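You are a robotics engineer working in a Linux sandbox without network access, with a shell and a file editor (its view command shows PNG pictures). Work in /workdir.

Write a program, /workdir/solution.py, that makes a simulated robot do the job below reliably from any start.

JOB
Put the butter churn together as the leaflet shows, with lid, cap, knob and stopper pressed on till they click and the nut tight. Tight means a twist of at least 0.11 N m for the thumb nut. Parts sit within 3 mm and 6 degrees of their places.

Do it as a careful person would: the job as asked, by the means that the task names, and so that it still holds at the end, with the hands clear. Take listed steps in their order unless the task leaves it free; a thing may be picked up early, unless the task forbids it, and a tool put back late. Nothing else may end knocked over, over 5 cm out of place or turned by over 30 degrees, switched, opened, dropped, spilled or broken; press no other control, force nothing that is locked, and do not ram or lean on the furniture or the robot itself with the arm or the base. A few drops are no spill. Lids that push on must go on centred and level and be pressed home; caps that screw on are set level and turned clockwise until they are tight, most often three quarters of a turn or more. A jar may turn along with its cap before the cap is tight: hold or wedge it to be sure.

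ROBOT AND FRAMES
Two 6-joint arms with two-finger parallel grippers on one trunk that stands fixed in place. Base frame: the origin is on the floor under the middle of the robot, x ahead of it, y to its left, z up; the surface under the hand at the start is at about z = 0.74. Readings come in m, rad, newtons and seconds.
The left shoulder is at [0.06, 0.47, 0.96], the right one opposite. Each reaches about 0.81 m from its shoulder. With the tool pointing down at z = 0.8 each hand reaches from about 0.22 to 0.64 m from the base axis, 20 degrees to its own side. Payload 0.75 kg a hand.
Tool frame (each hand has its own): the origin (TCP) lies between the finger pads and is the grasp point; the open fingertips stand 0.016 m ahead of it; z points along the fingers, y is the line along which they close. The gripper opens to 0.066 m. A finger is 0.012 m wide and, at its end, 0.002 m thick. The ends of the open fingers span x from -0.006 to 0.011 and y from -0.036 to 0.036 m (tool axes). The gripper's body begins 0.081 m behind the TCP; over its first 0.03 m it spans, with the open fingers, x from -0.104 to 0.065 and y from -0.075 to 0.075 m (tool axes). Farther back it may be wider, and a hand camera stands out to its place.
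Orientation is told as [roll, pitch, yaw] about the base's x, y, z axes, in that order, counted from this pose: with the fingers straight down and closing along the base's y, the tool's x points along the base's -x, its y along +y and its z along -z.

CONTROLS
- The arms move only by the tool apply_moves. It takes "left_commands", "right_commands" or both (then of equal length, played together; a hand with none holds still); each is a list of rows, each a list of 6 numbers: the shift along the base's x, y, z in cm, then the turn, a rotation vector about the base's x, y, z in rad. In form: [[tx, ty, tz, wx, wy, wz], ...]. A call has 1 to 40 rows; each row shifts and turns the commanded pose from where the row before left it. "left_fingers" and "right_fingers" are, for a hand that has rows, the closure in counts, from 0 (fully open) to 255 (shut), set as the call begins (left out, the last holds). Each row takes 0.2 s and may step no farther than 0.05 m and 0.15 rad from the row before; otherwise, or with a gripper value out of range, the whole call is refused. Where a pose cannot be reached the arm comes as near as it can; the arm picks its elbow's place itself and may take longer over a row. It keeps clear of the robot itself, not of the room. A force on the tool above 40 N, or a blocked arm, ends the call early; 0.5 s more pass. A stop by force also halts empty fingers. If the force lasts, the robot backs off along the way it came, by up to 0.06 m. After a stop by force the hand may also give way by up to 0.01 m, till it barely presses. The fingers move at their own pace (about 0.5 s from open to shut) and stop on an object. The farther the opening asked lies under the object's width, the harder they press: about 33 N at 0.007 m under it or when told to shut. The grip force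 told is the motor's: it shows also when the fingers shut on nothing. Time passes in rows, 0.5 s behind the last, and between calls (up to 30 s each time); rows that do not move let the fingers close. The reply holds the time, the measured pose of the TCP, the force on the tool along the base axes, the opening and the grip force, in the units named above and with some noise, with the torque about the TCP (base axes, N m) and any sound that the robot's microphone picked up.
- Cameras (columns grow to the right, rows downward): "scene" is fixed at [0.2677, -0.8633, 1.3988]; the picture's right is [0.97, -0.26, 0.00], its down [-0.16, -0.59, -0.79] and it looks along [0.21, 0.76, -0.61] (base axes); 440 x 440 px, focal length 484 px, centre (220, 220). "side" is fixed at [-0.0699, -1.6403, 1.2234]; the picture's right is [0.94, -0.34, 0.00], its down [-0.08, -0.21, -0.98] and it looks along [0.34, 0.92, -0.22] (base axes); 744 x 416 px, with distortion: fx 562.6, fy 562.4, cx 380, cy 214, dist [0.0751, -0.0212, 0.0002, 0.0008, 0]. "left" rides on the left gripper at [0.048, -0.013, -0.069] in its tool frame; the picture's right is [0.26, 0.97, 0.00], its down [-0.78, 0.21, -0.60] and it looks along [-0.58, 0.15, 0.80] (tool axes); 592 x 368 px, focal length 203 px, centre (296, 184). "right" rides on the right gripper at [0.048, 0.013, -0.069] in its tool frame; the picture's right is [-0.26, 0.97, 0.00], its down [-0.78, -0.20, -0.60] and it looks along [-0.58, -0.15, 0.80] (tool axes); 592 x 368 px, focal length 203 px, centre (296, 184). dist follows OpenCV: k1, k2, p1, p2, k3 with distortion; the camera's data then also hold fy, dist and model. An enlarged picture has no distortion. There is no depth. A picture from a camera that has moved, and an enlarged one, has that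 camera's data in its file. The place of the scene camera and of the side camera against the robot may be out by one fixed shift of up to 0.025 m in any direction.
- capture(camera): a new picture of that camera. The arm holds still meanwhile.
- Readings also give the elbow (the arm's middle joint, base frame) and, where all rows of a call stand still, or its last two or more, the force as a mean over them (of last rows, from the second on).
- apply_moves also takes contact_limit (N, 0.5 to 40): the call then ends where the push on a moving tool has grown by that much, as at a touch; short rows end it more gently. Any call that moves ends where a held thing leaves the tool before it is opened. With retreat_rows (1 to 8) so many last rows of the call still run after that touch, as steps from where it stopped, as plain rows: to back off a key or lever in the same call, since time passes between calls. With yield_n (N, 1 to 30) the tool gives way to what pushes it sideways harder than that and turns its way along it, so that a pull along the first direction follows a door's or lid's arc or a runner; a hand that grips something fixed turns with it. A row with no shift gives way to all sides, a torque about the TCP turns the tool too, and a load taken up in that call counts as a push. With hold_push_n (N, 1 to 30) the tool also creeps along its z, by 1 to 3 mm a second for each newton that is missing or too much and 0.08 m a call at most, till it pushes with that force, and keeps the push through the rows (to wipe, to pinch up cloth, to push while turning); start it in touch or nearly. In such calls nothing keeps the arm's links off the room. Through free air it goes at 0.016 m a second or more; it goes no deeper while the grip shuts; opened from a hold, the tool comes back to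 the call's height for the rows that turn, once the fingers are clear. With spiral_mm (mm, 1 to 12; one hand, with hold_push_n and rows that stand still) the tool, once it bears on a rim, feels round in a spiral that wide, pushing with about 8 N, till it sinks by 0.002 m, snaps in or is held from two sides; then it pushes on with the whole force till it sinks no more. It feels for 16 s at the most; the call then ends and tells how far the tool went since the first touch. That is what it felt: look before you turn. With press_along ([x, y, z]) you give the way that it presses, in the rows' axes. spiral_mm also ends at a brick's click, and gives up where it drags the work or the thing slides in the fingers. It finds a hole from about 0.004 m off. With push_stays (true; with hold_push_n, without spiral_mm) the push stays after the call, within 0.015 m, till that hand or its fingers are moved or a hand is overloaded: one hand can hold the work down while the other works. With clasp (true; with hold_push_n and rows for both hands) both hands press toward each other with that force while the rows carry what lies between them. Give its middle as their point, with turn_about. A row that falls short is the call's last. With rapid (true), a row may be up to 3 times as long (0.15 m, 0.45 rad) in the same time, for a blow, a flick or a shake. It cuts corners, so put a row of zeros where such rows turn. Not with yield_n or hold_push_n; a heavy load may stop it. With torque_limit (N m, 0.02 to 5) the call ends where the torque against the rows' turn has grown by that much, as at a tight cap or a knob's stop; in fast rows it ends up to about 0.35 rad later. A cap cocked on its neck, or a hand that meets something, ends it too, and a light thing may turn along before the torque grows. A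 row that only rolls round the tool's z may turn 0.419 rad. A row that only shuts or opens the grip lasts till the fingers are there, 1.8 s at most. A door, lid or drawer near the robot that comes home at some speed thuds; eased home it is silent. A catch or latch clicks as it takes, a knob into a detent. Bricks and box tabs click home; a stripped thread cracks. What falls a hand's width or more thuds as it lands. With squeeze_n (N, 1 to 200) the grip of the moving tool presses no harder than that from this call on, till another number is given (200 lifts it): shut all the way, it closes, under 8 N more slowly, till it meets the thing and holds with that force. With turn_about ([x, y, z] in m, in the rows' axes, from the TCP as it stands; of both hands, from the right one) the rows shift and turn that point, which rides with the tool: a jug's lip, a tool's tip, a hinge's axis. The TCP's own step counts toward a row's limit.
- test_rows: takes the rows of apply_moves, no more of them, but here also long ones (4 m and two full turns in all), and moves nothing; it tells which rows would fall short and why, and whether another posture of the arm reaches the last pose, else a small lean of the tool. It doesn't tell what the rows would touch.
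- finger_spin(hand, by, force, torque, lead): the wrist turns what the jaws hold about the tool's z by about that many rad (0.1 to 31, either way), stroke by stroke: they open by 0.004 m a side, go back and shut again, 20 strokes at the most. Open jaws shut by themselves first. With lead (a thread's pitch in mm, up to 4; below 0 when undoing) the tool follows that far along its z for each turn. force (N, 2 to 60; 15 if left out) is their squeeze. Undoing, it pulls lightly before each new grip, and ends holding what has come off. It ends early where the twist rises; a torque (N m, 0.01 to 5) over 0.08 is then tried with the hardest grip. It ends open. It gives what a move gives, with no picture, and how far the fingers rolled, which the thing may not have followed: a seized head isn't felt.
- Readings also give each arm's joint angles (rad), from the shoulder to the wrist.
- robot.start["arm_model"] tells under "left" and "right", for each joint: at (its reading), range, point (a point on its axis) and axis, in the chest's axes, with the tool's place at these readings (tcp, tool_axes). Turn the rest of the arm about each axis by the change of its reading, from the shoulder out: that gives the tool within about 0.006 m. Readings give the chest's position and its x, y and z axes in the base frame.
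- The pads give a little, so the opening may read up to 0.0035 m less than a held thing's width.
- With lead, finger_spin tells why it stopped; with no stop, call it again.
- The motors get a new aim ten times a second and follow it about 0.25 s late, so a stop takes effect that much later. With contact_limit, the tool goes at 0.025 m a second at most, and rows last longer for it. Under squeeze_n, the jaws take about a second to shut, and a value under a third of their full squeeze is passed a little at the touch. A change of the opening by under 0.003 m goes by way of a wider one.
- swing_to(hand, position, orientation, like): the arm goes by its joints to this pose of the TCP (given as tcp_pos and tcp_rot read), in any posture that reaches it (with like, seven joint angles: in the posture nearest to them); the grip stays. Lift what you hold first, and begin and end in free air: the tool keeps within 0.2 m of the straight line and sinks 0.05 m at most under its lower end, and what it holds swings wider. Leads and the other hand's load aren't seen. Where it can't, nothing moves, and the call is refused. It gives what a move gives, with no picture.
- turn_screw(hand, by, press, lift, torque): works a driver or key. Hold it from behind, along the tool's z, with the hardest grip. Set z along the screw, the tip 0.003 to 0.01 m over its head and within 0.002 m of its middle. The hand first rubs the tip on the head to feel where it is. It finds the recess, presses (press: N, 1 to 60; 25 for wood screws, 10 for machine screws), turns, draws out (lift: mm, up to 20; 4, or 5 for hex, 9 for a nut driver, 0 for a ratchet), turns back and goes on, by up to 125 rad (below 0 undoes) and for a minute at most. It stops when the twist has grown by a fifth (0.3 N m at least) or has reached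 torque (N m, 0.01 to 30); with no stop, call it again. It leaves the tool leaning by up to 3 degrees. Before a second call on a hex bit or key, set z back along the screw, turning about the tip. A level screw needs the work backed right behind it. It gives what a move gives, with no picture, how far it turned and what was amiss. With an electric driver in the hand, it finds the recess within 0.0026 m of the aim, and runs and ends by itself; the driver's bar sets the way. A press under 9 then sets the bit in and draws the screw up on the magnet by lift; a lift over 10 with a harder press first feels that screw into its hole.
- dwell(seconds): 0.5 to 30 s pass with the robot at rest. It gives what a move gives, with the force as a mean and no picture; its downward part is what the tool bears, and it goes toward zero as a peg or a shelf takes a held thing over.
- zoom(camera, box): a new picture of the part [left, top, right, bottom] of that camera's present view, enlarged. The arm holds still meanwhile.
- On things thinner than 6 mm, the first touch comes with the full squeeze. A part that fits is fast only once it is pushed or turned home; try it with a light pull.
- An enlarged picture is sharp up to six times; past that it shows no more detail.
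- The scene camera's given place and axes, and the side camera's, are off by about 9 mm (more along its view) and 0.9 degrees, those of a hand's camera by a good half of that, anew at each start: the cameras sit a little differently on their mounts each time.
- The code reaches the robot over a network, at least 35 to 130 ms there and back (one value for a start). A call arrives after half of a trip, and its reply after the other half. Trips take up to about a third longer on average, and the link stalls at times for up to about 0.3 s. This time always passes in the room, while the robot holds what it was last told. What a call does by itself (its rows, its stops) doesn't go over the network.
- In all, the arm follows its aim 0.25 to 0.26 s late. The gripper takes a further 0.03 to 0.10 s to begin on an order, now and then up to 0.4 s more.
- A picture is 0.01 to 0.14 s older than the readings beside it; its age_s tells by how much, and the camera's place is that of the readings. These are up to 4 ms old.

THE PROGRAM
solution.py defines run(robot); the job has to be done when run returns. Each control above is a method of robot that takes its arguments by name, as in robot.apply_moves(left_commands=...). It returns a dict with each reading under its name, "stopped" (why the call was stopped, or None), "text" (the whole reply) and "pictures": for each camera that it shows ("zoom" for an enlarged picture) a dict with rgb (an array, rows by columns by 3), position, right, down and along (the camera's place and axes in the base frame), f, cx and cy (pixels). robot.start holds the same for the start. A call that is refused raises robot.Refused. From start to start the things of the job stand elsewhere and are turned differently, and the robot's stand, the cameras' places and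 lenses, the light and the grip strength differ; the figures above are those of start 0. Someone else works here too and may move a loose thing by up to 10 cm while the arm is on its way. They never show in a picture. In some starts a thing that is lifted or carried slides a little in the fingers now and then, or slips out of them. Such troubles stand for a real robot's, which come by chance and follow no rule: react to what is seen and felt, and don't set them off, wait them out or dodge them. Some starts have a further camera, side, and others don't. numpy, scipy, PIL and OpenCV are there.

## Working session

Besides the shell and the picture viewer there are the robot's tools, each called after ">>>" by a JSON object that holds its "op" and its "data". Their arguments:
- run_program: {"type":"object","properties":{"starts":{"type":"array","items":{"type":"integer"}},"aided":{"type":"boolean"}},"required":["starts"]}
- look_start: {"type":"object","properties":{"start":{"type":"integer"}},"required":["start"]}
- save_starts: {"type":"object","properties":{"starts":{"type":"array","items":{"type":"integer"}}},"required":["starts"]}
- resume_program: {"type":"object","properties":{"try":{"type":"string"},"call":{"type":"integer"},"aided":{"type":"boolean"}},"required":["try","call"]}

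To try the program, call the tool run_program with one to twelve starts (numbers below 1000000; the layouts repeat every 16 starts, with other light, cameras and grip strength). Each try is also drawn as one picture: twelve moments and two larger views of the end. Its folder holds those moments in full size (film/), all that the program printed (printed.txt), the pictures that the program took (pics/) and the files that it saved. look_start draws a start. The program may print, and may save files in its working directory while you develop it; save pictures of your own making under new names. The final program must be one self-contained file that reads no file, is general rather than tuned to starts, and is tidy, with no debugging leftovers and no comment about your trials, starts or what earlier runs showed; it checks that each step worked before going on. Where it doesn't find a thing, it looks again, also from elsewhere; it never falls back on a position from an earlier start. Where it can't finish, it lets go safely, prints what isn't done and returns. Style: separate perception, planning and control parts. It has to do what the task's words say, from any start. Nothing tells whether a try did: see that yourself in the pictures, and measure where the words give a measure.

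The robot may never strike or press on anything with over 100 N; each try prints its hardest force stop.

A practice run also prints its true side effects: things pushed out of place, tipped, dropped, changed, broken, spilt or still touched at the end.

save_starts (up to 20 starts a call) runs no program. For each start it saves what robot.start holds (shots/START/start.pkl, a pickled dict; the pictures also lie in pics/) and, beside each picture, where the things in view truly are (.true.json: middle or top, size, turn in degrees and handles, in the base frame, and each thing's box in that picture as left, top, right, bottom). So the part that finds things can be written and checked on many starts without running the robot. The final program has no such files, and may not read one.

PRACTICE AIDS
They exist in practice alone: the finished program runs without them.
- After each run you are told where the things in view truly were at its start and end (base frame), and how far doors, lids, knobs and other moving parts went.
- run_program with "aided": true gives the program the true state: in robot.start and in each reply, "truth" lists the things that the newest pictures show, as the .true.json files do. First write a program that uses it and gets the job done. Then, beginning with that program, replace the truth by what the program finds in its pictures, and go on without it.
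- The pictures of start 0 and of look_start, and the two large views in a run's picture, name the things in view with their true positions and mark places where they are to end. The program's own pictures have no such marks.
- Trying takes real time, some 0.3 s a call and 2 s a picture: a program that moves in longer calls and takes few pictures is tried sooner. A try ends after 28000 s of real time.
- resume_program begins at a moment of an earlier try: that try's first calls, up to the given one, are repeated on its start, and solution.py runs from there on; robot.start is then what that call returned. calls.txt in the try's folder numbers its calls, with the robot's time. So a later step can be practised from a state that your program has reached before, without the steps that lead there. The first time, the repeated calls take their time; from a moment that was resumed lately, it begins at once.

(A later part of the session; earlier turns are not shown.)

```bash
cd /workdir; cat src/f_hand.py
```

```text
class Hand:
    """An arm with its camera and what it holds: looking, picking up, lining up and setting down."""

    EYE_HEIGHT = 1.09

    def __init__(self, robot, name, room):
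        self.name, self.room = name, room
        self.arm = Arm(robot, name)
        self.body = self.arm.body
        self.camera = HandCamera(robot, self.arm)
        self.side = np.sign(self.body.shoulder[1])
        self.part, self.held, self.grip, self.partner = None, None, None, None

    @property
    def pose(self):
        return self.camera.hand

    @property
    def load(self):
        """The pose of the held part."""
        return self.pose @ self.held

    # ---- moving ----

    def joints(self, hand, slack=0.008):
        return self.body.solve(self.camera.as_read(hand), slack)

    def can_reach(self, *hands, slack=0.008):
        return all(self.joints(hand, slack) is not None for hand in hands)

    def move(self, *hands, pace=0.008):
        self.arm.move(*map(self.camera.as_read, hands), pace=pace)

    def ease_in(self, hand, onward=-Z):
        self.arm.ease_in(self.camera.as_read(hand), onward)

    def bulk(self, opening=0.0):
        points = [HAND_BODY, finger_points(max(self.arm.width, opening))[::2]]
        return np.vstack(points + ([carry(self.held, self.part.hull)] if self.part else []))

    def travel(self, hand, without=(), opening=None):
        """Goes to a pose by a clear way. The glass is carried low, all else above the small parts."""
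        goal = self.camera.as_read(hand)
        self.arm.joints_for(goal)
        joints = route(self.body, self.room, self.arm.tool, goal, self.bulk(opening or 0.0),
                       carry(self.partner.pose, self.partner.bulk()), BOARD + (0.02 if self.part is JAR else 0.055),
                       without)
        if joints is None:
            raise Setback(f"the {self.name} hand has no clear way")
        before = joints[-2] if len(joints) > 1 else self.arm.q
        ending = [before + share * (joints[-1] - before) for share in (0.6, 0.88, 1)]
        self.arm.follow([(2 * self.arm.q + joints[0]) / 3] + joints[:-1] + ending, opening=opening)
        self.arm.learn(goal, 0.25)

    def park(self):
        rest = pose((0.3, 0.47 * self.side, 1.04), tool_rotation(0))
        if gap(rest, self.pose)[0] > 0.03:
            self.travel(rest)

    def back_off(self, shift):
        """Goes straight by a shift, or as much of it as the arm allows."""
        for share in (1.0, 0.6, 0.3):
            if self.can_reach(shifted(self.pose, shift * share), slack=0.002):
                return self.move(shifted(self.pose, shift * share))

    def steer(self, goal, tolerance, onward=-Z, tries=5):
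        """Eases onto the pose that goal measures anew each time, till the fingertips are within tolerance (mm)."""
        for attempt in range(tries + 1):
            hand = goal()
            miss = np.abs(carry(inverse(hand) @ self.pose, FINGERTIP) - FINGERTIP) / MM / tolerance
            log('  miss', (carry(inverse(hand) @ self.pose, FINGERTIP) - FINGERTIP) / MM, round(gap(hand, self.pose)[1] / DEG, 1))  #dev
            if miss.max() < 1 + 0.15 * attempt and gap(hand, self.pose)[1] < (1.2 + 0.3 * attempt) * DEG:
                return
            if attempt < tries:
                self.ease_in(hand, onward)
        if miss.max() > 2.5:
            raise Setback(f"the {self.name} hand does not come to its place")

    def best_of(self, hands, opening, lift=0.03, without=(), roll=0.0):
        """The number of the pose that suits the arm best and leaves the hand room."""
        costs = []
        for hand in hands:
            q = self.joints(hand, 0.015)
            space = -1 if q is None else self.room.hand_clearance(hand, opening, without)
            costs.append(0.3 * abs(q[5] - roll) + abs(q[3]) + 0.5 * abs(q[4] - 1.4) + 200 * max(0.0, 0.008 - space)
                         if space > 0 and self.can_reach(shifted(hand, Z * lift)) else np.inf)
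        if min(costs) == np.inf:
            raise Setback(f"the {self.name} hand has no room there")
        return int(np.argmin(costs))

    # ---- looking ----

    def calibrate(self):
        sights = []
        for opening in (0.016, 0.04, FULL_OPENING):
            self.arm.grip(opening)
            sights = self.camera.finger_views() + sights
        return self.camera.calibrate(sights)

    def look_at(self, point, roll=0.0):
        """Goes to where the camera sees a point from high up, above the fingers; tells whether there is such a place."""
        for tilt in sorted(np.arange(-20, 56, 5) * DEG, key=abs):
            rotation = tool_rotation(self.body.bearing(point), tilt, roll)
            ray = rotation @ unit([-0.3, 0, 1])
            eye = point + ray * (self.EYE_HEIGHT - point[2]) / min(ray[2], -0.2)
            there = pose(eye - rotation @ self.camera.mount[:3, 3], rotation)
            if self.can_reach(there, slack=0.03) and there[0, 3] > 0.18:
                self.partner.park()
                self.travel(there, opening=None if self.part else FULL_OPENING)
                return True
        return False

    def screens(self, part, point, hand=None, distance=0.06):
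        """What may hide a part at a point: the parts near it and the one in the hand."""
        screens = [(other.shape, self.room.places[other]) for other in self.room.neighbours(part, point, distance)]
        if self.part and self.part is not part:
            screens.append((self.part.shape, (self.pose if hand is None else hand) @ self.held))
        return screens

    def doubt_from(self, hand, part, point):
        """How uncertain a point of a part would be, measured with the hand in a pose."""
        frame = self.room.places[part]
        if not self.can_reach(hand, slack=0.02):
            return np.inf
        return self.camera.foresee(part.shape, frame, hand, self.screens(part, frame[:3, 3], hand), point)

    def viewpoint(self, hand, *sights):
        """A pose beside or above the given one from which the sights, each a part and a point of it, show well."""
        shifts = [way * offset + Z * rise for offset in (0.0, 0.03, 0.06, 0.1) for rise in (0.0, 0.04)
                  for way in circle(10 if offset else 1)]
        shifts = [shift for shift in shifts
                  if not shift.any() or self.room.clearance(carry(shifted(hand, shift), self.bulk())) > 0.012]
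        return shifted(hand, min(shifts, key=lambda shift: 0.004 * norm(shift) + sum(
            self.doubt_from(shifted(hand, shift), part, point) for part, point in sights)))

    def measure(self, part, guesses, radius, depth=3 * MM, freedom=(10 * MM, 0.08, 0.2)):
        """Fits a part that is within the radius of one of the guesses."""
        depths = np.linspace(-depth, depth, 1 + 2 * int(np.ceil(depth / (6 * MM))))
        fit = self.camera.locate(part.shape, guesses, radius, freedom, depths, self.screens(part, guesses[0][:3, 3]))
        if not part.period:
            fit.frame[:3, :3] = turn_onto(guesses[0][:3, 2], fit.frame[:3, 2]) @ guesses[0][:3, :3]
        return fit

    def identify(self, part, frame, radius):
        """Fits a part within the radius of a frame, however it stands or lies."""
        freedom = (20 * MM, 0.2, 0.3)
        fit = self.measure(part, spun_poses(part, frame), radius, 12 * MM, freedom)
        if part.period:
            turned = self.measure(part, spun_poses(part, fit.frame if fit.merit > FOUND else frame, np.pi),
                                  0.006 if fit.merit > FOUND else radius, 0.0, freedom)
            fit = max(fit, turned, key=lambda fit: fit.merit)
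        return any_stance(part, fit, frame, lambda poses: self.measure(part, poses, 0.02, 0.0, freedom))

    def accept(self, part, fit, least=FOUND):
        """Takes a fit for the part's place, and an upright part as a plumb line."""
        log('sight', part.name, f'{fit.score:.2f} {fit.colour:.2f} n{fit.count} td{fit.tilt_doubt / DEG:.2f}', fmt(fit.frame), f'v{DEV["n"]}')  #dev
        if fit.merit < least:
            raise Missing(part)
        if fit.score > 0.5 and angle_between(fit.frame[:3, 2], Z) < 7 * DEG:
            self.camera.level(fit, 1.0 if part.size > 0.05 else 0.5)
        self.room.update(part, fit.frame)
        return fit.frame

    def sight(self, part, radius):
        """Measures a part that is within the radius of where the room has it."""
        frame, roughly = self.room.places[part], radius > 0.01
        return self.accept(part, self.measure(part, spun_poses(part, frame) if roughly else [frame], radius,
                                              12 * MM if roughly else 3 * MM))

    def track(self, part):
        """Follows a part that has hardly moved, even where little of it shows."""
        frame = self.room.places[part]
        fit = self.camera.track(part.shape, frame, self.screens(part, frame[:3, 3]))
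        log('track', part.name, f'{fit.score:.2f} {fit.colour:.2f} n{fit.count}', fmt(fit.frame), f'v{DEV["n"]}')  #dev
        if fit.score < 0.4 or fit.count < 25:
            raise Setback(f"the {part.name} has shifted")
        self.room.update(part, fit.frame)
        return fit.frame

    # ---- picking up ----

    def grips(self, part, frame):
        """The ways in which the arm can take a part, as (cost, grip), cheapest first."""
        found = []
        for grip in all_grips(part, frame, frame[:3, 3] - self.body.shoulder):
            hand = frame @ grip.pose
            q = self.joints(hand) if self.body.slack(hand) > 0 else None
            if q is not None:
                found.append((grip.cost + 0.5 * angle_between(hand[:3, 2], -Z) + 0.12 * abs(q[5]) + 0.3 * abs(q[3])
                              + 3 * abs(hand[2, 1]) + 35 * max(0.0, 0.045 - self.body.slack(hand)), grip))
        return sorted(found, key=lambda option: option[0])

    def best_grip(self, part, ground=None):
        """The cheapest grip with room for the hand, and its cost. With the ground given, board edges count too."""
        frame, best = self.room.places[part], (np.inf, None)
        floor = part.lowest(frame)
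        for cost, grip in self.grips(part, frame):
            if cost > best[0]:
                break
            hand = frame @ grip.pose
            way_in = [hand, standoff(part, frame, hand, 0.0), standoff(part, frame, hand, 0.02)]
            if not self.can_reach(*way_in) or grip.fouls():
                continue
            space = min(self.room.hand_clearance(place, grip.opening, [part], floor) for place in way_in)
            tips = carry(hand, [FINGERTIP + (x, side * (grip.width + share * (grip.opening - grip.width)) / 2, 0)
                                for x in (-0.006, 0.006) for side in (-1, 1) for share in (0.4, 0.8, 1.3)])
            over = tips[:, 2].min() - floor
            cost += 60 * max(0.0, 0.016 - space) + 300 * max(0.0, 0.001 - over)
            if ground and over < BOARD - TABLE + 0.002:
                round_it = carry(frame, part.middle) + circle(16) * (part.size / 2 + 0.004)
                cost += 6 * ground.share("green", tips) * (ground.share("green", round_it) < 0.6)
            if space > 0.003 and cost < best[0]:
                best = (cost, grip)
        return best

    def look_over(self, part):
        """Goes above a part and measures it, its neighbours and the ground round it; gives the best grip."""
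        places, frame, grip = self.room.places, self.room.places[part], self.best_grip(part)[1]
        aboves = [standoff(part, frame, frame @ grip.pose, space) for space in (0.06, 0.04, 0.02)] if grip else []
        above = next((hand for hand in aboves if self.can_reach(hand, slack=0.015)), None)
        if above is not None:
            self.travel(above, opening=FULL_OPENING)
        elif not self.look_at(carry(frame, part.middle)):
            raise Setback(f"the {part.name} is out of reach")
        self.accept(part, self.identify(part, frame, 0.04))
        for other in self.room.neighbours(part, places[part][:3, 3], 0.11):
            if other not in self.room.built:
                fit = self.measure(other, spun_poses(other, places[other]), 0.035, 6 * MM)
                if fit.merit > SURE:
                    self.room.update(other, fit.frame)
        foot = np.r_[places[part][:2, 3], part.lowest(places[part]) + 0.004]
        view = self.camera.view([foot], 0.05, [(part.shape, places[part])])
        return self.best_grip(part, Survey(view, foot, 0.06))[1]

    def pick(self, part):
        places, grip = self.room.places, self.look_over(part)
        if grip is None:
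            raise Setback(f"the {self.name} hand cannot take the {part.name}")

        def near():
            return standoff(part, places[part], places[part] @ grip.pose, 0.01)

        self.travel(near(), opening=grip.opening)
        self.sight(part, 0.012)
        self.move(near(), shifted(places[part] @ grip.pose, Z * 0.002))
        self.steer(lambda: self.sight(part, 0.005) @ grip.pose, np.array([1.0, 1.5, 1.3]) * (3 if part is JAR else 1))
        self.part, self.held, self.grip = part, inverse(self.pose) @ places.pop(part), grip
        self.arm.grip(grip.width + 0.008, 2)
        self.arm.grip(0.0, 5)
        log('  gripped', self.arm.width, self.arm.reply[self.name + '_grip_force'], fmt(self.held), self.arm.q)  #dev
        self.back_off(Z * 0.025)
        self.check_load()

    # ---- holding ----

    def holds(self):
        return self.part is not None and self.arm.width > 0.35 * self.grip.width

    def lean(self):
        """The angle between the fingers and the held part's axis."""
        return angle_between(self.held[:3, 2], -Z)

    def check_load(self):
        """Measures how the part sits in the fingers; gives how far its foot has moved in them."""
        part, before = self.part, self.held
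        if not self.holds():
            raise Setback(f"the {part.name} is not in the hand")
        fit = self.measure(part, [self.load], 0.006, freedom=(5 * MM, 0.1, 0.1))
        if fit.merit < 0.45:
            swung = [turned_about(self.load, turn(self.pose[:3, 1] * angle * DEG), carry(self.pose, FINGERTIP))
                     for angle in (0, -8, 8, -16, 16, -26, 26, -38, 38)]
            fit = max(fit, self.measure(part, swung, 0.015, 10 * MM), key=lambda f: f.merit)
        log('  load', f'{fit.score:.2f} {fit.colour:.2f}', fmt(inverse(fit.hand) @ fit.frame), self.arm.width, f'v{DEV["n"]}')  #dev
        if fit.merit < 0.25:
            raise Setback(f"the {part.name} cannot be made out in the hand")
        self.held = inverse(fit.hand) @ fit.frame
        return gap(before, self.held)[0]

    # ---- setting down ----

    def hand_for(self, frame):
        """The hand's pose that puts the held part in a frame; a round part keeps its present turn."""
        if not self.part.period:
            frame = pose(frame[:3, 3], turn_onto(self.load[:3, 2], frame[:3, 2]) @ self.load[:3, :3])
        return frame @ inverse(self.held)

    def placing(self, frames, lift=0.03, without=(), roll=0.0):
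        """Of the frames the part may be put in, the one that suits the arm best."""
        return frames[self.best_of([frame @ inverse(self.held) for frame in frames], self.grip.width + 0.012,
                                   lift, without, roll)]

    def line_up(self, aim, tolerance=0.8):
        """Brings the held part to the frame that aim measures, and makes sure that it has not slid meanwhile."""
        for _ in range(3):
            self.steer(lambda: self.hand_for(aim()), np.array([tolerance, tolerance, 2.0]))
            if self.check_load() < tolerance * MM:
                break
        self.arm.rebase()

    def lower(self, frame, step=0.008):
        """Takes the held part straight down to a frame; gives the height at which something holds it up."""
        while True:
            height = self.load[2, 3] - frame[2, 3]
            down = min(height + 0.002, step)
            self.move(self.hand_for(shifted(frame, Z * (height - down))), pace=0.002)
            left = self.load[2, 3] - frame[2, 3]
            log('  lower', round(down * 1e3, 1), (self.load[:3, 3] - frame[:3, 3]) * 1e3, self.arm.force)  #dev
            if left < 0.0003 or height - left < 0.25 * down:
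                return left

    def press_home(self, clicks, forces):
        """Bears down harder and harder till more than so many clicks have been heard."""
        for force in forces:
            if self.arm.robot.clicks > clicks:
                break
            self.arm.press(force)
            log('  press', force, self.arm.force, self.pose[:3, 3] * 1e3)  #dev
        self.arm.relax()

    def let_go(self, space=0.02):
        part, frame = self.part, self.load
        self.arm.relax()
        self.room.places[part], self.part = self.load, None
        self.arm.grip(self.grip.width + 0.010)
        self.back_off(standoff(part, frame, self.pose, space)[:3, 3] - self.pose[:3, 3])

    def set_down(self, spot):
        part = self.part
        frame = self.placing([spun(angle, (*spot, TABLE)) for angle in ALL_ROUND])
        self.travel(shifted(frame, Z * 0.025) @ inverse(self.held))
        self.check_load()
        self.arm.rebase()
        self.move(self.hand_for(shifted(frame, Z * 0.008)), pace=0.004)
        self.lower(shifted(frame, -Z * 0.016), 0.005)
        self.let_go()
        self.sight(part, 0.015)

    def regain(self):
        """After a setback: notes what has been lost, lets go of anything fixed and draws back."""
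        self.arm.relax()
        if self.part and not self.holds():
            self.room.lose(self.part, self.load[:3, 3])
            self.part = None
        if self.part is None and self.arm.width < 0.036:
            self.arm.grip(self.arm.width + 0.012)
        if self.pose[2, 3] < 1.0:
            self.back_off(Z * 0.05)
```

```bash
cd /workdir; sed -n 1,300p src/g_job.py
```

```text
# =============================================================================
# The job
# =============================================================================

class Scout:
    """Searches the table for parts with the hand cameras, patch by patch."""

    ROWS = (0.48, 0.24, 0.0, -0.24, -0.48)
    PATCHES = [np.array([x, y, BOARD]) for y in ROWS for x in (0.42, 0.6, 0.76)]
    FRONT = [np.array([0.27, y, BOARD]) for y in ROWS[::-1]]

    def __init__(self, hands, room):
        self.hands, self.room = hands, room

    def tours(self, parts):
        """Lists of (patch, the hand's roll): outward from where a part was last seen, then again from aside."""
        hints = [np.r_[self.room.last_seen[part][:2], BOARD] for part in parts if part in self.room.last_seen]
        sides = (np.pi / 2, -np.pi / 2)
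        if len(parts) == 1 and hints:
            patches = sorted(self.PATCHES + self.FRONT, key=lambda patch: norm(patch - hints[0]))
            yield [(hints[0], 0.0)]
            yield [(hints[0], roll) for roll in sides]
            for first in range(0, len(patches), 4):
                yield [(patch, 0.0) for patch in patches[first:first + 4]]
        else:
            yield [(patch, 0.0) for patch in self.PATCHES]
            yield [(patch, 0.0) for patch in self.FRONT]
        for roll in sides:
            yield [(patch, roll) for patch in self.PATCHES + self.FRONT]

    def find(self, parts):
        """Puts the parts into the room."""
        merits = dict.fromkeys(parts, 0.0)
        for tour in self.tours(parts):
            surveys = [survey for survey in itertools.starmap(self.survey, tour) if survey]
            for part in (part for part in parts if merits[part] < LIKELY):
                fit = self.pick_out(part, surveys, {other: frame for other, frame in self.room.places.items()
                                                    if merits.get(other, SURE) >= LIKELY})
                if fit.merit > max(FOUND, merits[part]):
                    merits[part] = fit.merit
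                    self.room.update(part, fit.frame)
            if min(merits.values()) >= LIKELY:
                return
        if min(merits.values()) < FOUND:
            raise Setback("not found: " + ", ".join(part.name for part in parts if merits[part] < FOUND))

    def pick_out(self, part, surveys, known):
        """The best fit of a part in the surveys; a doubtful one gets a closer look."""
        best, mistaken = Fit(pose()), []
        while best.merit < LIKELY and len(mistaken) < min(3, len(surveys)):
            fit = search(part, surveys, known, mistaken)
            log('scout', part.name, f'{fit.score:.2f} {fit.colour:.2f} m{fit.merit:.2f} n{fit.count}', fmt(fit.frame), TD(part, fit.frame), f'cpu {time.process_time():.0f}')  #dev
            mistaken.append(carry(fit.frame, part.middle))
            hand = 0.1 < fit.merit < SURE and self.look_at(mistaken[-1], 0.0)
            if hand:
                fit = settled(part, hand.identify(part, fit.frame, 0.035))
                log('closer', part.name, f'{fit.score:.2f} {fit.colour:.2f} m{fit.merit:.2f} n{fit.count}', fmt(fit.frame), TD(part, fit.frame), f'v{DEV["n"]}')  #dev
            best = max(best, fit, key=lambda fit: fit.merit)
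        return best

    def find_churn(self):
        """Finds the churn anew after it has been moved: by its lid, or before that by the jar."""
        part = LID if LID in self.room.built else JAR
        frame, level = self.room.places[part], TABLE + seat_of(LID)[2, 3] * (part is LID)
        for roll in (0.0, np.pi / 2, -np.pi / 2):
            survey = self.survey(np.r_[frame[:2, 3], level + 0.005], roll)
            fit = search(part, [survey] if survey else [], {}, [], level)
            log('churn', part.name, f'{fit.score:.2f} m{fit.merit:.2f}', fmt(fit.frame), TD(part, fit.frame))  #dev
            if fit.merit > FOUND:
                return self.room.update(part, spun(heading((fit.frame if part is LID else frame)[:3, 0]), fit.frame[:3, 3]))

    def look_at(self, point, roll):
        """Brings the nearest free hand to where its camera sees a point; gives that hand."""
        def effort(hand):
            return hand.part is not None, hand.body.reach(point) - 0.03 * (hand.pose[1, 3] * hand.side < 0.4)

        return next((hand for hand in sorted(self.hands, key=effort) if hand.look_at(point, roll)), None)

    def survey(self, patch, roll):
        hand = self.look_at(patch, roll)
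        view = hand and hand.camera.view(patch + circle(8) * 0.17)
        SURVEY(view, patch, hand)  #dev
        return view and Survey(view, patch + Z * 0.005, 0.16)


class Job:
    """The leaflet's steps. Each is checked, and tried again from where things stand if it has not worked."""

    ATTEMPTS = 7
    WORK_SPOTS = [(0.29, y) for y in (0.0, 0.02, -0.02, 0.04, -0.04)]
    LID_TURN = np.pi
    TIGHT = 0.25

    def __init__(self, robot):
        self.link, self.room = Link(robot), Room()
        self.hands = [Hand(self.link, name, self.room) for name in ("left", "right")]
        self.hands[0].partner, self.hands[1].partner = self.hands[::-1]
        self.scout = Scout(self.hands, self.room)
        self.worker = self.hands[0]
        self.done = []
        self.clicks_before = {}

    def work(self):
        self.attempt(self.prepare)
        steps = {JAR: self.stand_jar, PADDLE: self.stand_paddle, LID: self.fit_lid, GEAR: self.fit_gear,
                 CAP: self.fit_cap, WHEEL: self.fit_wheel, NUT: self.fit_nut, KNOB: self.fit_knob,
                 STOPPER: self.fit_stopper}
        for part in PARTS:
            if part in self.done: continue  #dev
            log('=====', part.name)  #dev
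            self.attempt(steps[part])
            self.done.append(part)
            checkpoint(part.name, self)  #dev

    def attempt(self, step):
        setback = None
        for number in range(self.ATTEMPTS):
            try:
                if setback:
                    self.recover(setback, number)
                return step()
            except Setback as newest:
                log('SETBACK', newest); TR(*DEV['truth'])  #dev
                setback = newest
        raise setback

    def recover(self, setback, number):
        """Draws back and finds out where things are. A part that has failed twice in one grip is set down."""
        self.regain()
        if isinstance(setback, Missing) and setback.part in self.room.built:
            self.scout.find_churn()
        elif isinstance(setback, Missing):
            self.room.lose(setback.part, self.room.places[setback.part][:3, 3])
        elif number % 3 == 0 and self.worker.part not in (None, PADDLE):
            self.worker.set_down(self.resting_spot(self.worker))

    def regain(self):
        for hand in self.hands:
            try:
                hand.regain()
            except Setback as setback:
                print("while drawing back:", setback)

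    def withdraw(self):
        """Sets down whatever is still held and takes both hands away."""
        for hand in (self.worker, self.worker.partner):
            for _ in range(3):
                try:
                    if hand.holds():
                        hand.set_down(self.resting_spot(hand))
                    hand.park()
                    break
                except Setback:
                    self.regain()

    def prepare(self):
        for hand in sorted(self.hands, key=lambda hand: -abs(hand.pose[1, 3])):
            hand.park()
        for hand in self.hands:
            if not hand.calibrate():
                raise Setback(f"the {hand.name} camera does not see its fingers")
        self.scout.find([part for part in (LID, JAR, PADDLE, WHEEL, STOPPER, GEAR, KNOB, CAP, NUT)
                         if part not in self.room.places])
        log('SURVEY', [(p.name, TD(p, f)) for p, f in self.room.places.items()])  #dev
        checkpoint('survey', self)  #dev

    # ---- moves that the steps share ----

    def resting_spot(self, hand):
        spots = [(x, y * hand.side) for x in (0.3, 0.34, 0.26) for y in (0.25, 0.3, 0.35, 0.2)]
        return self.room.free_spot(hand.part, spots, hand.part.size / 2 + 0.06)

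    def fetch(self, part):
        """Gives a hand that holds the part. Where it can stand by itself it is gripped anew till it is held straight."""
        for _ in range(4):
            hand = next((hand for hand in self.hands if hand.part is part), None)
            if hand is None:
                if part not in self.room.places:
                    self.scout.find([part])
                point = self.room.places[part][:3, 3]
                hand = min(self.hands, key=lambda hand: (hand.best_grip(part)[0], hand.body.reach(point)))
                self.worker = hand
                hand.partner.park()
                hand.pick(part)
            if part in (JAR, PADDLE) or hand.grip.firm and hand.lean() < (4 if part is NUT else 13) * DEG:
                return hand
            hand.set_down(self.resting_spot(hand))
        raise Setback(f"the {part.name} cannot be held straight")

    def seat(self, part, spin=0.0):
        return self.room.places[SEATS[part][0]] @ seat_of(part, spin)

    def look_at_churn(self, hand, near, part):
        """Measures the churn, and what the part sits on, from a good place near the given pose of the hand."""
        base = SEATS[part][0]
        main = base if base is JAR else LID
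        sights = [(main, Z * 0.06), (base, seat_of(part)[:3, 3])]
        hand.travel(hand.viewpoint(near, *sights))
        hand.sight(main, 0.02)
        hand.sight(main, 0.004)
        if WHEEL in self.room.built:
            self.inspect(hand, WHEEL)

    def bring(self, part, spins, hover, roll=0.0):
        """Lines the part up so high over its seat; gives the hand and the part's turn there."""
        room, hand = self.room, self.fetch(part)
        seats = [self.seat(part, spin) @ inverse(hand.held) for spin in spins]
        spin = spins[hand.best_of(seats, part.width + 0.012, hover + 0.03, roll=roll)]
        above = self.seat(part, spin)
        above[2, 3] = max(above[2, 3] + hover + 0.02, room.top_of_churn() + 0.017)
        self.look_at_churn(hand, above @ inverse(hand.held), part)
        hand.check_load()
        if hand.lean() > (6 if part is NUT else 17) * DEG:
            raise Setback(f"the {part.name} has turned in the fingers")
        over = shifted(self.seat(part, spin), Z * hover) @ inverse(hand.held)
        hand.arm.rebase()
        hand.move(shifted(over, Z * (hand.pose[2, 3] - over[2, 3])), over)
        return hand, spin

    def put_on(self, part, spins, hover, rest, wriggle=0.0, roll=0.0):
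        """Brings the part onto its seat, to within the height rest. Teeth and squares are wriggled into each other."""
        hand, spin = self.bring(part, spins, hover, roll)
        base = SEATS[part][0]

        def aim():
            hand.track(base)
            return shifted(self.seat(part, spin), Z * hover)

        for _ in range(3):
            hand.line_up(aim)
            self.clicks_before[part] = self.link.clicks
            for twist in np.array([0, 1, -1, 2, -2, 3, -3] if wriggle else [0]) * wriggle:
                hand.lower(shifted(self.seat(part, spin + twist), Z * (THREAD_START - seat_of(NUT)[2, 3]) * (part is NUT)))
                hand.check_load()
                hand.track(base)
                offset = (inverse(self.seat(part, spin)) @ hand.load)[:3, 3]
                log('  REL', part.name, fmt(inverse(self.seat(part, spin)) @ hand.load)); TR(part.name)  #dev
                if offset[2] < rest and norm(offset[:2]) < 3 * MM:
                    return hand
                if offset[2] > hover - 6 * MM and part is not GEAR:
                    break
            hand.move(hand.hand_for(shifted(self.seat(part, spin), Z * (hover + 0.004))), pace=0.004)
        raise Setback(f"the {part.name} does not go on")

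    def inspect(self, hand, part):
        """Measures a part on the churn; gives its offset from its seat."""
        seat, believed = self.seat(part), self.room.places[part]
        turn_there = heading((inverse(seat) @ believed)[:3, 0])
        guess = shifted(seat @ spun(turn_there), Z * (believed[2, 3] - seat[2, 3]) * (part is NUT))
        fit = hand.measure(part, spun_poses(part, guess), 0.004, freedom=(3 * MM, 0.03, 0.2))
        offset = inverse(seat) @ fit.frame
        log('  INSPECT', part.name, f'{fit.score:.2f} {fit.colour:.2f} n{fit.count}', fmt(offset), f'v{DEV["n"]}'); TR(part.name)  #dev
        if fit.merit < FOUND:
            raise Missing(part)
        self.room.places[part] = fit.frame
        return offset[:3, 3]

    def sits(self, hand, part, height):
        """Whether the part is seen in its seat, to within a height. A doubt is settled by a look from a better place."""
        for better in (False, True):
            try:
                if better:
                    self.look_at_churn(hand, shifted(hand.pose, Z * 0.01), part)
                else:
                    hand.track(JAR if part is PADDLE else LID)
                offset = self.inspect(hand, part)
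                if norm(offset[:2]) < 2.5 * MM and offset[2] < height:
                    return True
            except Setback:
                if better:
                    raise
        return False

    def confirm(self, hand, part, height=1.8 * MM):
        """Counts a part to the churn if it is seen in its seat."""
        if not self.sits(hand, part, height):
            raise Setback(f"the {part.name} does not sit in its place")
        self.room.built.append(part)

    def press_from_above(self, hand, part, point, opening, forces):
        """Presses a part home with the fingertips on a point of it, till it clicks."""
        def tips_at(height, spin):
            return pose(carry(self.room.places[part], point) + Z * height, tool_rotation(0, 0, spin)) @ pose(-FINGERTIP)

        spin = ALL_ROUND[hand.best_of([tips_at(0.003, spin) for spin in ALL_ROUND], opening, without=[PADDLE])]
        hand.travel(tips_at(0.045, spin), opening=opening)
        hand.sight(LID, 0.015)
        hand.move(tips_at(0.012, spin))

        def goal():
            hand.sight(LID, 0.005)
            return tips_at(0.003, spin)

        hand.steer(goal, np.array([1.2, 1.2, 2.0]))
        hand.arm.rebase()
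        hand.move(tips_at(-0.002, spin), pace=0.002)
        hand.press_home(self.clicks_before[part], forces)
        hand.move(tips_at(0.045, spin))
```

```bash
cd /workdir; sed -n 300,540p src/g_job.py; cat src/dev.py
```

```text
        hand.move(tips_at(0.045, spin))
        if self.link.clicks == self.clicks_before[part]:
            raise Setback(f"the {part.name} has not clicked")

    def snap_on(self, part, hover):
        """Puts on a round part that clicks: first pressed in the grip, then if need be from above."""
        if part not in self.room.built:
            hand = self.put_on(part, ALL_ROUND, hover, 0.4 * hover)
            try:
                hand.press_home(self.clicks_before[part], (6, 9, 12, 15, 18))
            finally:
                hand.let_go()
            self.confirm(hand, part, 0.4 * hover)
        if self.link.clicks == self.clicks_before[part]:
            self.press_from_above(self.worker, part, Z * part.height, 0.005, (10, 14, 18, 22))
        if not self.sits(self.worker, part, 2.2 * MM):
            raise Setback(f"the {part.name} is not pressed home")

    # ---- the steps ----

    def stand_jar(self):
        """Stands the jar where both hands can work on it from straight above."""
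        hand = self.fetch(JAR)
        hand.set_down(self.room.free_spot(JAR, self.WORK_SPOTS, 0.12))
        if angle_between(self.room.places[JAR][:3, 2], Z) > 3 * DEG:
            raise Setback("the jar does not stand level")
        self.room.built.append(JAR)

    def stand_paddle(self):
        hand = self.fetch(PADDLE)

        def over_socket(height):
            return pose(carry(self.room.places[JAR], seat_of(PADDLE)[:3, 3]) + Z * height, rotation)

        rotation = np.eye(3)
        rotation = hand.placing([over_socket(0) @ spun(spin) for spin in ALL_ROUND], 0.14, [JAR])[:3, :3]
        self.look_at_churn(hand, over_socket(0.142) @ inverse(hand.held), PADDLE)
        hand.check_load()
        hand.arm.rebase()
        hand.move(shifted(hand.hand_for(over_socket(0.0)), Z * (hand.load[2, 3] - over_socket(0.0)[2, 3])),
                  hand.hand_for(over_socket(0.105)))
        hand.sight(JAR, 0.008)
        hand.arm.rebase()
        hand.move(hand.hand_for(over_socket(0.102)), hand.hand_for(over_socket(0.042)))
        hand.check_load()

        def aim():
            hand.sight(JAR, 0.006)
            return over_socket(0.02)

        hand.line_up(aim, 1.5)
        if hand.lower(over_socket(0)) > 5 * MM:
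            raise Setback("the paddle does not go into its socket")
        hand.let_go(0.03)
        self.confirm(hand, PADDLE, 3 * MM)

    def fit_lid(self):
        if LID not in self.room.built:
            self.lay_lid()
        if self.link.clicks == self.clicks_before[LID]:
            self.press_from_above(self.worker, LID, Z * 15.2 * MM, 0.017, (10, 14, 17, 20, 23))
        self.measure_square(self.worker)

    def lay_lid(self):
        """The lid hides the jar, so the jar is measured from two places aside, and its place inferred for between."""
        room, hand = self.room, self.fetch(LID)
        turned = turn(Z * self.LID_TURN)

        def hand_at(point, height):
            return hand.hand_for(pose(point + Z * height, turned))

        over = hand_at(room.places[JAR][:3, 3], 0.172)
        aside = min(circle(12), key=lambda way: sum(hand.doubt_from(shifted(over, way * offset), JAR, Z * JAR.height)
                                                    for offset in (0.11, 0.055)))
        hand.travel(shifted(over, aside * 0.11))
        hand.check_load()
        hand.sight(JAR, 0.02)
        self.inspect(hand, PADDLE)
        seen = [[carry(room.places[part], Z * part.height) for part in (JAR, PADDLE)]]
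        hand.move(shifted(over, aside * 0.055))
        hand.sight(JAR, 0.008)
        seen.append([carry(room.places[part], Z * part.height) for part in (JAR, PADDLE)])
        rim, pin = 2 * np.array(seen[1]) - np.array(seen[0])
        log('seen', np.array(seen) * 1e3, rim * 1e3, pin * 1e3)  #dev
        hand.move(hand_at(pin, 0.012))
        hand.line_up(lambda: pose(pin + Z * 0.004, turned), 1.5)
        hand.move(hand_at(pin, -0.012), pace=0.003)
        hand.line_up(lambda: pose(rim + Z * 0.004, turned), 1.2)
        self.clicks_before[LID] = self.link.clicks
        hand.lower(pose(rim - Z * 0.009, turned))
        hand.check_load()
        log('  REL lid', (hand.load[:3, 3] - rim) * 1e3, fmt(hand.load)); TR('lid', 'jar', 'paddle')  #dev
        if hand.load[2, 3] > rim[2] - 0.0015 or angle_between(hand.load[:3, 2], Z) > 3 * DEG:
            raise Setback("the lid does not go into the jar")
        hand.let_go()
        room.update(JAR, shifted(room.places[JAR], room.places[LID][:3, 3] - self.seat(LID)[:3, 3]))
        room.built.append(LID)

    def measure_square(self, hand):
        """Finds how the square on the paddle's shaft is turned, where it stands out of the lid."""
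        lid = hand.sight(LID, 0.008)
        foot = pose(carry(lid, seat_of(PADDLE)[:3, 3] - seat_of(LID)[:3, 3]), self.room.places[PADDLE][:3, :3])
        foot = spun(heading(foot[:3, 0]), foot[:3, 3])
        view = hand.camera.view(carry(foot, SHAFT_END.creases[::5, :3]), 0.004)
        fits = [fit_pose(SHAFT_END, foot @ spun(angle), [view], MM, (0.7 * MM, 1e-4, 0.2))
                for angle in np.array([0, -15, 15, -30, 30, 45]) * DEG]
        fit = max(fits, key=lambda fit: fit.score + 0.04 * (fit is fits[0]))
        log('  square', [(round(f.score, 2), round(heading(f.frame[:3, 0]) / DEG)) for f in fits]); SHOW(view, SHAFT_END, fit); TR('paddle', 'lid')  #dev
        if fit.score < 0.25:
            raise Setback("the paddle's shaft does not show in the lid")
        self.room.places[PADDLE] = fit.frame

    def turn_on_lid(self, part):
        return heading((inverse(self.room.places[LID]) @ self.room.places[part])[:3, 0])

    def fit_gear(self):
        hand = self.put_on(GEAR, self.turn_on_lid(PADDLE) + np.arange(4) * np.pi / 2, 0.021, 1.5 * MM, 8 * DEG)
        hand.let_go()
        self.confirm(hand, GEAR)

    def fit_cap(self):
        self.snap_on(CAP, 0.012)
        self.inspect(self.worker, GEAR)

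    def fit_wheel(self):
        hand = self.put_on(WHEEL, meshing_turns(self.turn_on_lid(GEAR)), 0.045, 1.5 * MM, 3 * DEG)
        hand.let_go()
        self.confirm(hand, WHEEL)

    def fit_nut(self):
        """Runs the nut down stroke by stroke and tightens it, while the other hand holds the churn by its filler."""
        hand, ends = self.worker, 2.85
        if NUT not in self.room.built:
            hand = self.put_on(NUT, ALL_ROUND, 0.0135, 8.2 * MM, roll=-1.2)
            self.room.places[NUT], hand.part = hand.load, None
            self.room.built.append(NUT)
            hand.arm.relax()
            hand.arm.roll(ends - hand.arm.q[5], sink=0.001, torque_limit=0.08)
        holding = False
        for _ in range(12):
            hand.arm.grip(NUT.width + 0.012, 3)
            hand.arm.roll(-ends - hand.arm.q[5])
            if not holding:
                holding = self.hold_churn(hand.partner)
            height = self.take_nut(hand)
            stopped = hand.arm.roll(2 * ends, 0.14 if height > 1.7 * MM else 0.075, 0.0005, torque_limit=0.08)
            log('  stroke', stopped, hand.arm.q[5], hand.arm.twisting)  #dev
            if stopped and self.tighten(hand):
                break
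        else:
            raise Setback("the nut does not get tight")
        hand.arm.grip(NUT.width + 0.012, 3)
        hand.back_off(Z * 0.03)
        hand.partner.arm.grip(0.046)
        hand.partner.back_off(-0.06 * hand.partner.pose[:3, 2])
        hand.partner.park()
        if not self.sits(hand, NUT, 1.5 * MM):
            raise Setback("the nut is stuck above its seat")

    def hold_churn(self, hand):
        """Grips the filler's neck from the far side, leaning clear of the hand at the nut."""
        rotation, seen = tool_rotation(-140 * DEG * hand.side, 65 * DEG, np.pi), self.room.places[LID]

        def at_neck(back=0.0, up=0.0):
            neck = carry(self.room.places[LID], np.array([FILLER, 0, 22.5]) * MM)
            return pose(neck + Z * up - rotation @ (FINGERTIP + Z * (back - 0.004)), rotation)

        def goal():
            hand.sight(LID, 0.005)
            return at_neck()

        hand.travel(at_neck(0.06, 0.01), opening=0.046)
        for back, up, radius in ((0.03, 0.005, 0.025), (0.0, 0.003, 0.008)):
            hand.sight(LID, radius)
            hand.arm.rebase()
            hand.move(at_neck(back, up), pace=0.005)
        hand.steer(goal, np.array([1.5, 1.5, 2.0]))
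        hand.arm.relax()
        hand.arm.grip(0.034, 2)
        hand.arm.grip(0.0, 5)
        self.room.update(LID, seen)
        if abs(hand.arm.width - 0.027) > 0.004:
            raise Setback("the filler's neck is not in the grip")
        return True

    def take_nut(self, hand):
        """Closes the fingers on the nut, centred on its post; gives its height over its seat."""
        hand.sight(LID, 0.008)
        height = self.inspect(hand, NUT)[2]

        def goal():
            hand.track(LID)
            return pose(self.seat(NUT)[:3, 3] + Z * (height + 0.005 + FINGERTIP[2]),
                        turn_onto(hand.pose[:3, 2], -Z) @ hand.pose[:3, :3])

        hand.steer(goal, np.array([1.0, 1.2, 1.3]))
        hand.arm.relax()
        hand.arm.grip(0.0, 5)
        if abs(hand.arm.width - NUT.width) > 0.003:
            raise Setback("the nut is not in the grip")
        return height

    def tighten(self, hand):
        """Turns on in small steps till the twist reads well over what is asked plus the wrist's own friction."""
        hand.arm.relax()
        twists = []
        for _ in range(10):
            hand.arm.roll(0.035, 0.02)
            twists.append(hand.arm.twisting)
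            if len(twists) > 3 and np.mean(twists[-2:]) > self.TIGHT:
                break
        log('  tighten', np.array(twists), hand.arm.width); hand.camera.view(); TR('nut', 'lid')  #dev
        hand.arm.roll(-0.02)
        return max(np.convolve(twists, [0.5, 0.5])) > 0.8 * self.TIGHT

    def fit_knob(self):
        self.snap_on(KNOB, 0.02)

    def fit_stopper(self):
        self.snap_on(STOPPER, 0.014)


def run(robot):
    robot = Spy(robot)  #dev
    job = Job(robot)
    job = DEVJOB(job, robot)  #dev
    try:
        job.work()
    except Setback as setback:
        print("stopped:", setback)
    job.withdraw()
    missing = [part.name for part in PARTS if part not in job.done]
    print("not done: " + ", ".join(missing) if missing else "the churn is put together")
    FINAL(job)  #dev


import pickle, time, os, io
np.set_printoptions(suppress=True, linewidth=200, precision=2)
LOG=open('log.txt','w') if os.path.exists('.link') else None
DEV={'n':0,'robot':None,'truth':{},'t':0,'calls':0}
def log(*a): print(f"[{DEV['calls']} {DEV['t']:.0f}s]",*a,file=LOG,flush=True)
class Spy:
    def __init__(s,r): s.r=r; s.start=r.start; s.Refused=r.Refused; DEV['robot']=s; s.note(r.start)
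    def note(s,x):
        for t in x.get('truth',[]):
            if 'yaw' in t and 'board' not in t['name']: DEV['truth'][t['name'].split()[-1]]=t
        DEV['t']=x.get('time',DEV['t'])
        return x
    def __getattr__(s,k):
        f=getattr(s.r,k)
        def g(**kw):
            x=s.note(f(**kw)); DEV['calls']+=1
            if x.get('stopped') or x.get('heard'): log('  >',k,x.get('stopped'),'HEARD',x.get('heard'))
            return x
        return g
def TR(*names):
    for n in names:
        t=DEV['truth'].get(n)
        if t: log('   truth',n,t['centre'],t.get('yaw'),'tilt',t.get('tilt'),t.get('foot_top_z'))
def TD(part,frame):
    t=DEV['truth'].get(part.name)
    if not t: return ''
    c=carry(frame,part.middle+(X*.0153 if part is WHEEL else 0))
    return f"err{((c-t['centre'])*1e3).round().astype(int)} T{t.get('tilt')}"
def SHOW(view,shape,fit):
    DEV['n']+=1
    if not LOG: return
    im=(255*(view.rgb/255.)**.8).astype(np.uint8)
    _,px,n=view.edges(shape,fit.frame)
    for p,m in zip(px,n):
        t=np.array([m[1],-m[0]])*1.2
        cv2.line(im,tuple(((p-t)*16).round().astype(int)),tuple(((p+t)*16).round().astype(int)),(255,0,255),1,cv2.LINE_AA,4)
    cv2.putText(im,f"{DEV['n']} c{DEV['calls']} s{fit.score:.2f} c{fit.colour:.2f} n{fit.count}",(4,im.shape[0]-6),0,.6,(255,255,0),2)
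    cv2.imwrite(f"v{DEV['n']:03d}.jpg",im[...,::-1],[1,80])
    if DEV.get('keep'): pickle.dump((view.rgb,view.f,view.centre,view.camera,view.screens and [(s.__dict__,f) for s,f in view.screens],shape.__dict__,fit.frame,fit.score),open(f"v{DEV['n']:03d}.pkl",'wb'))
def SURVEY(view,patch,hand):
    if not LOG or not view: return
    cv2.imwrite(f"s{DEV['calls']:03d}.jpg",view.rgb[...,::-1],[1,85])
    pickle.dump(dict(rgb=view.rgb,f=view.f,centre=view.centre,camera=view.camera,hand=view.hand,width=hand.arm.width,patch=patch,truth=DEV['truth']),open(f"s{DEV['calls']:03d}.pkl",'wb'))
def fmt(T): return f"{(T[:3,3]*1e3).round(1)} tilt {angle_between(T[:3,2],Z)/DEG:.1f} yaw {heading(T[:3,0])/DEG:.1f}"
BYNAME={p.name:p for p in PARTS}
class Pick(pickle.Pickler):
    def persistent_id(s,o): return o.name if isinstance(o,Part) else None
class Unpick(pickle.Unpickler):
    def persistent_load(s,n): return BYNAME[n]
def checkpoint(name,job):
    st={'room':job.room.__dict__,'dev':{k:DEV[k] for k in('truth','calls','n')},'start':dict(DEV['robot'].start),'clicks':job.link.clicks,
        'job':{k:v for k,v in job.__dict__.items() if k not in('link','room','hands','scout','worker') and not callable(v)},'worker':job.hands.index(job.worker),
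        'H':[dict(arm={a:b for a,b in h.arm.__dict__.items() if a not in('robot','body')},mount=h.camera.mount,lean=h.camera.lean,part=h.part,held=h.held,grip=None) for h in job.hands]}
    Pick(open(f'ck_{name}.pkl','wb')).dump(st); log('CHECKPOINT',name,'call',DEV['calls'],f'cpu {time.process_time():.0f}')
def DEVJOB(job,robot):
    if RESUME:
        st=Unpick(open(RESUME,'rb')).load(); robot.start=st['start']; DEV.update(st['dev']); job=Job(robot)
        job.room.__dict__.update(st['room']); job.__dict__.update(st['job']); job.link.clicks=st['clicks']; job.worker=job.hands[st['worker']]
        for h,d in zip(job.hands,st['H']):
            h.arm.__dict__.update(d['arm']); h.camera.mount=d['mount']; h.camera.lean=d['lean']; h.part=d['part']; h.held=d['held']
        job.prepare=lambda:None
    if UNTIL=='survey': job.work=lambda:job.attempt(job.prepare); job.withdraw=lambda:None
    if UNTIL=='views':
        job.scout.find=lambda parts:[job.scout.survey(p,0.0) for p in Scout.PATCHES+Scout.FRONT]; job.work=lambda:job.attempt(job.prepare); job.withdraw=lambda:None
    return job
def FINAL(job): log('END',[p.name for p in job.done],f'cpu {time.process_time():.0f}')
```

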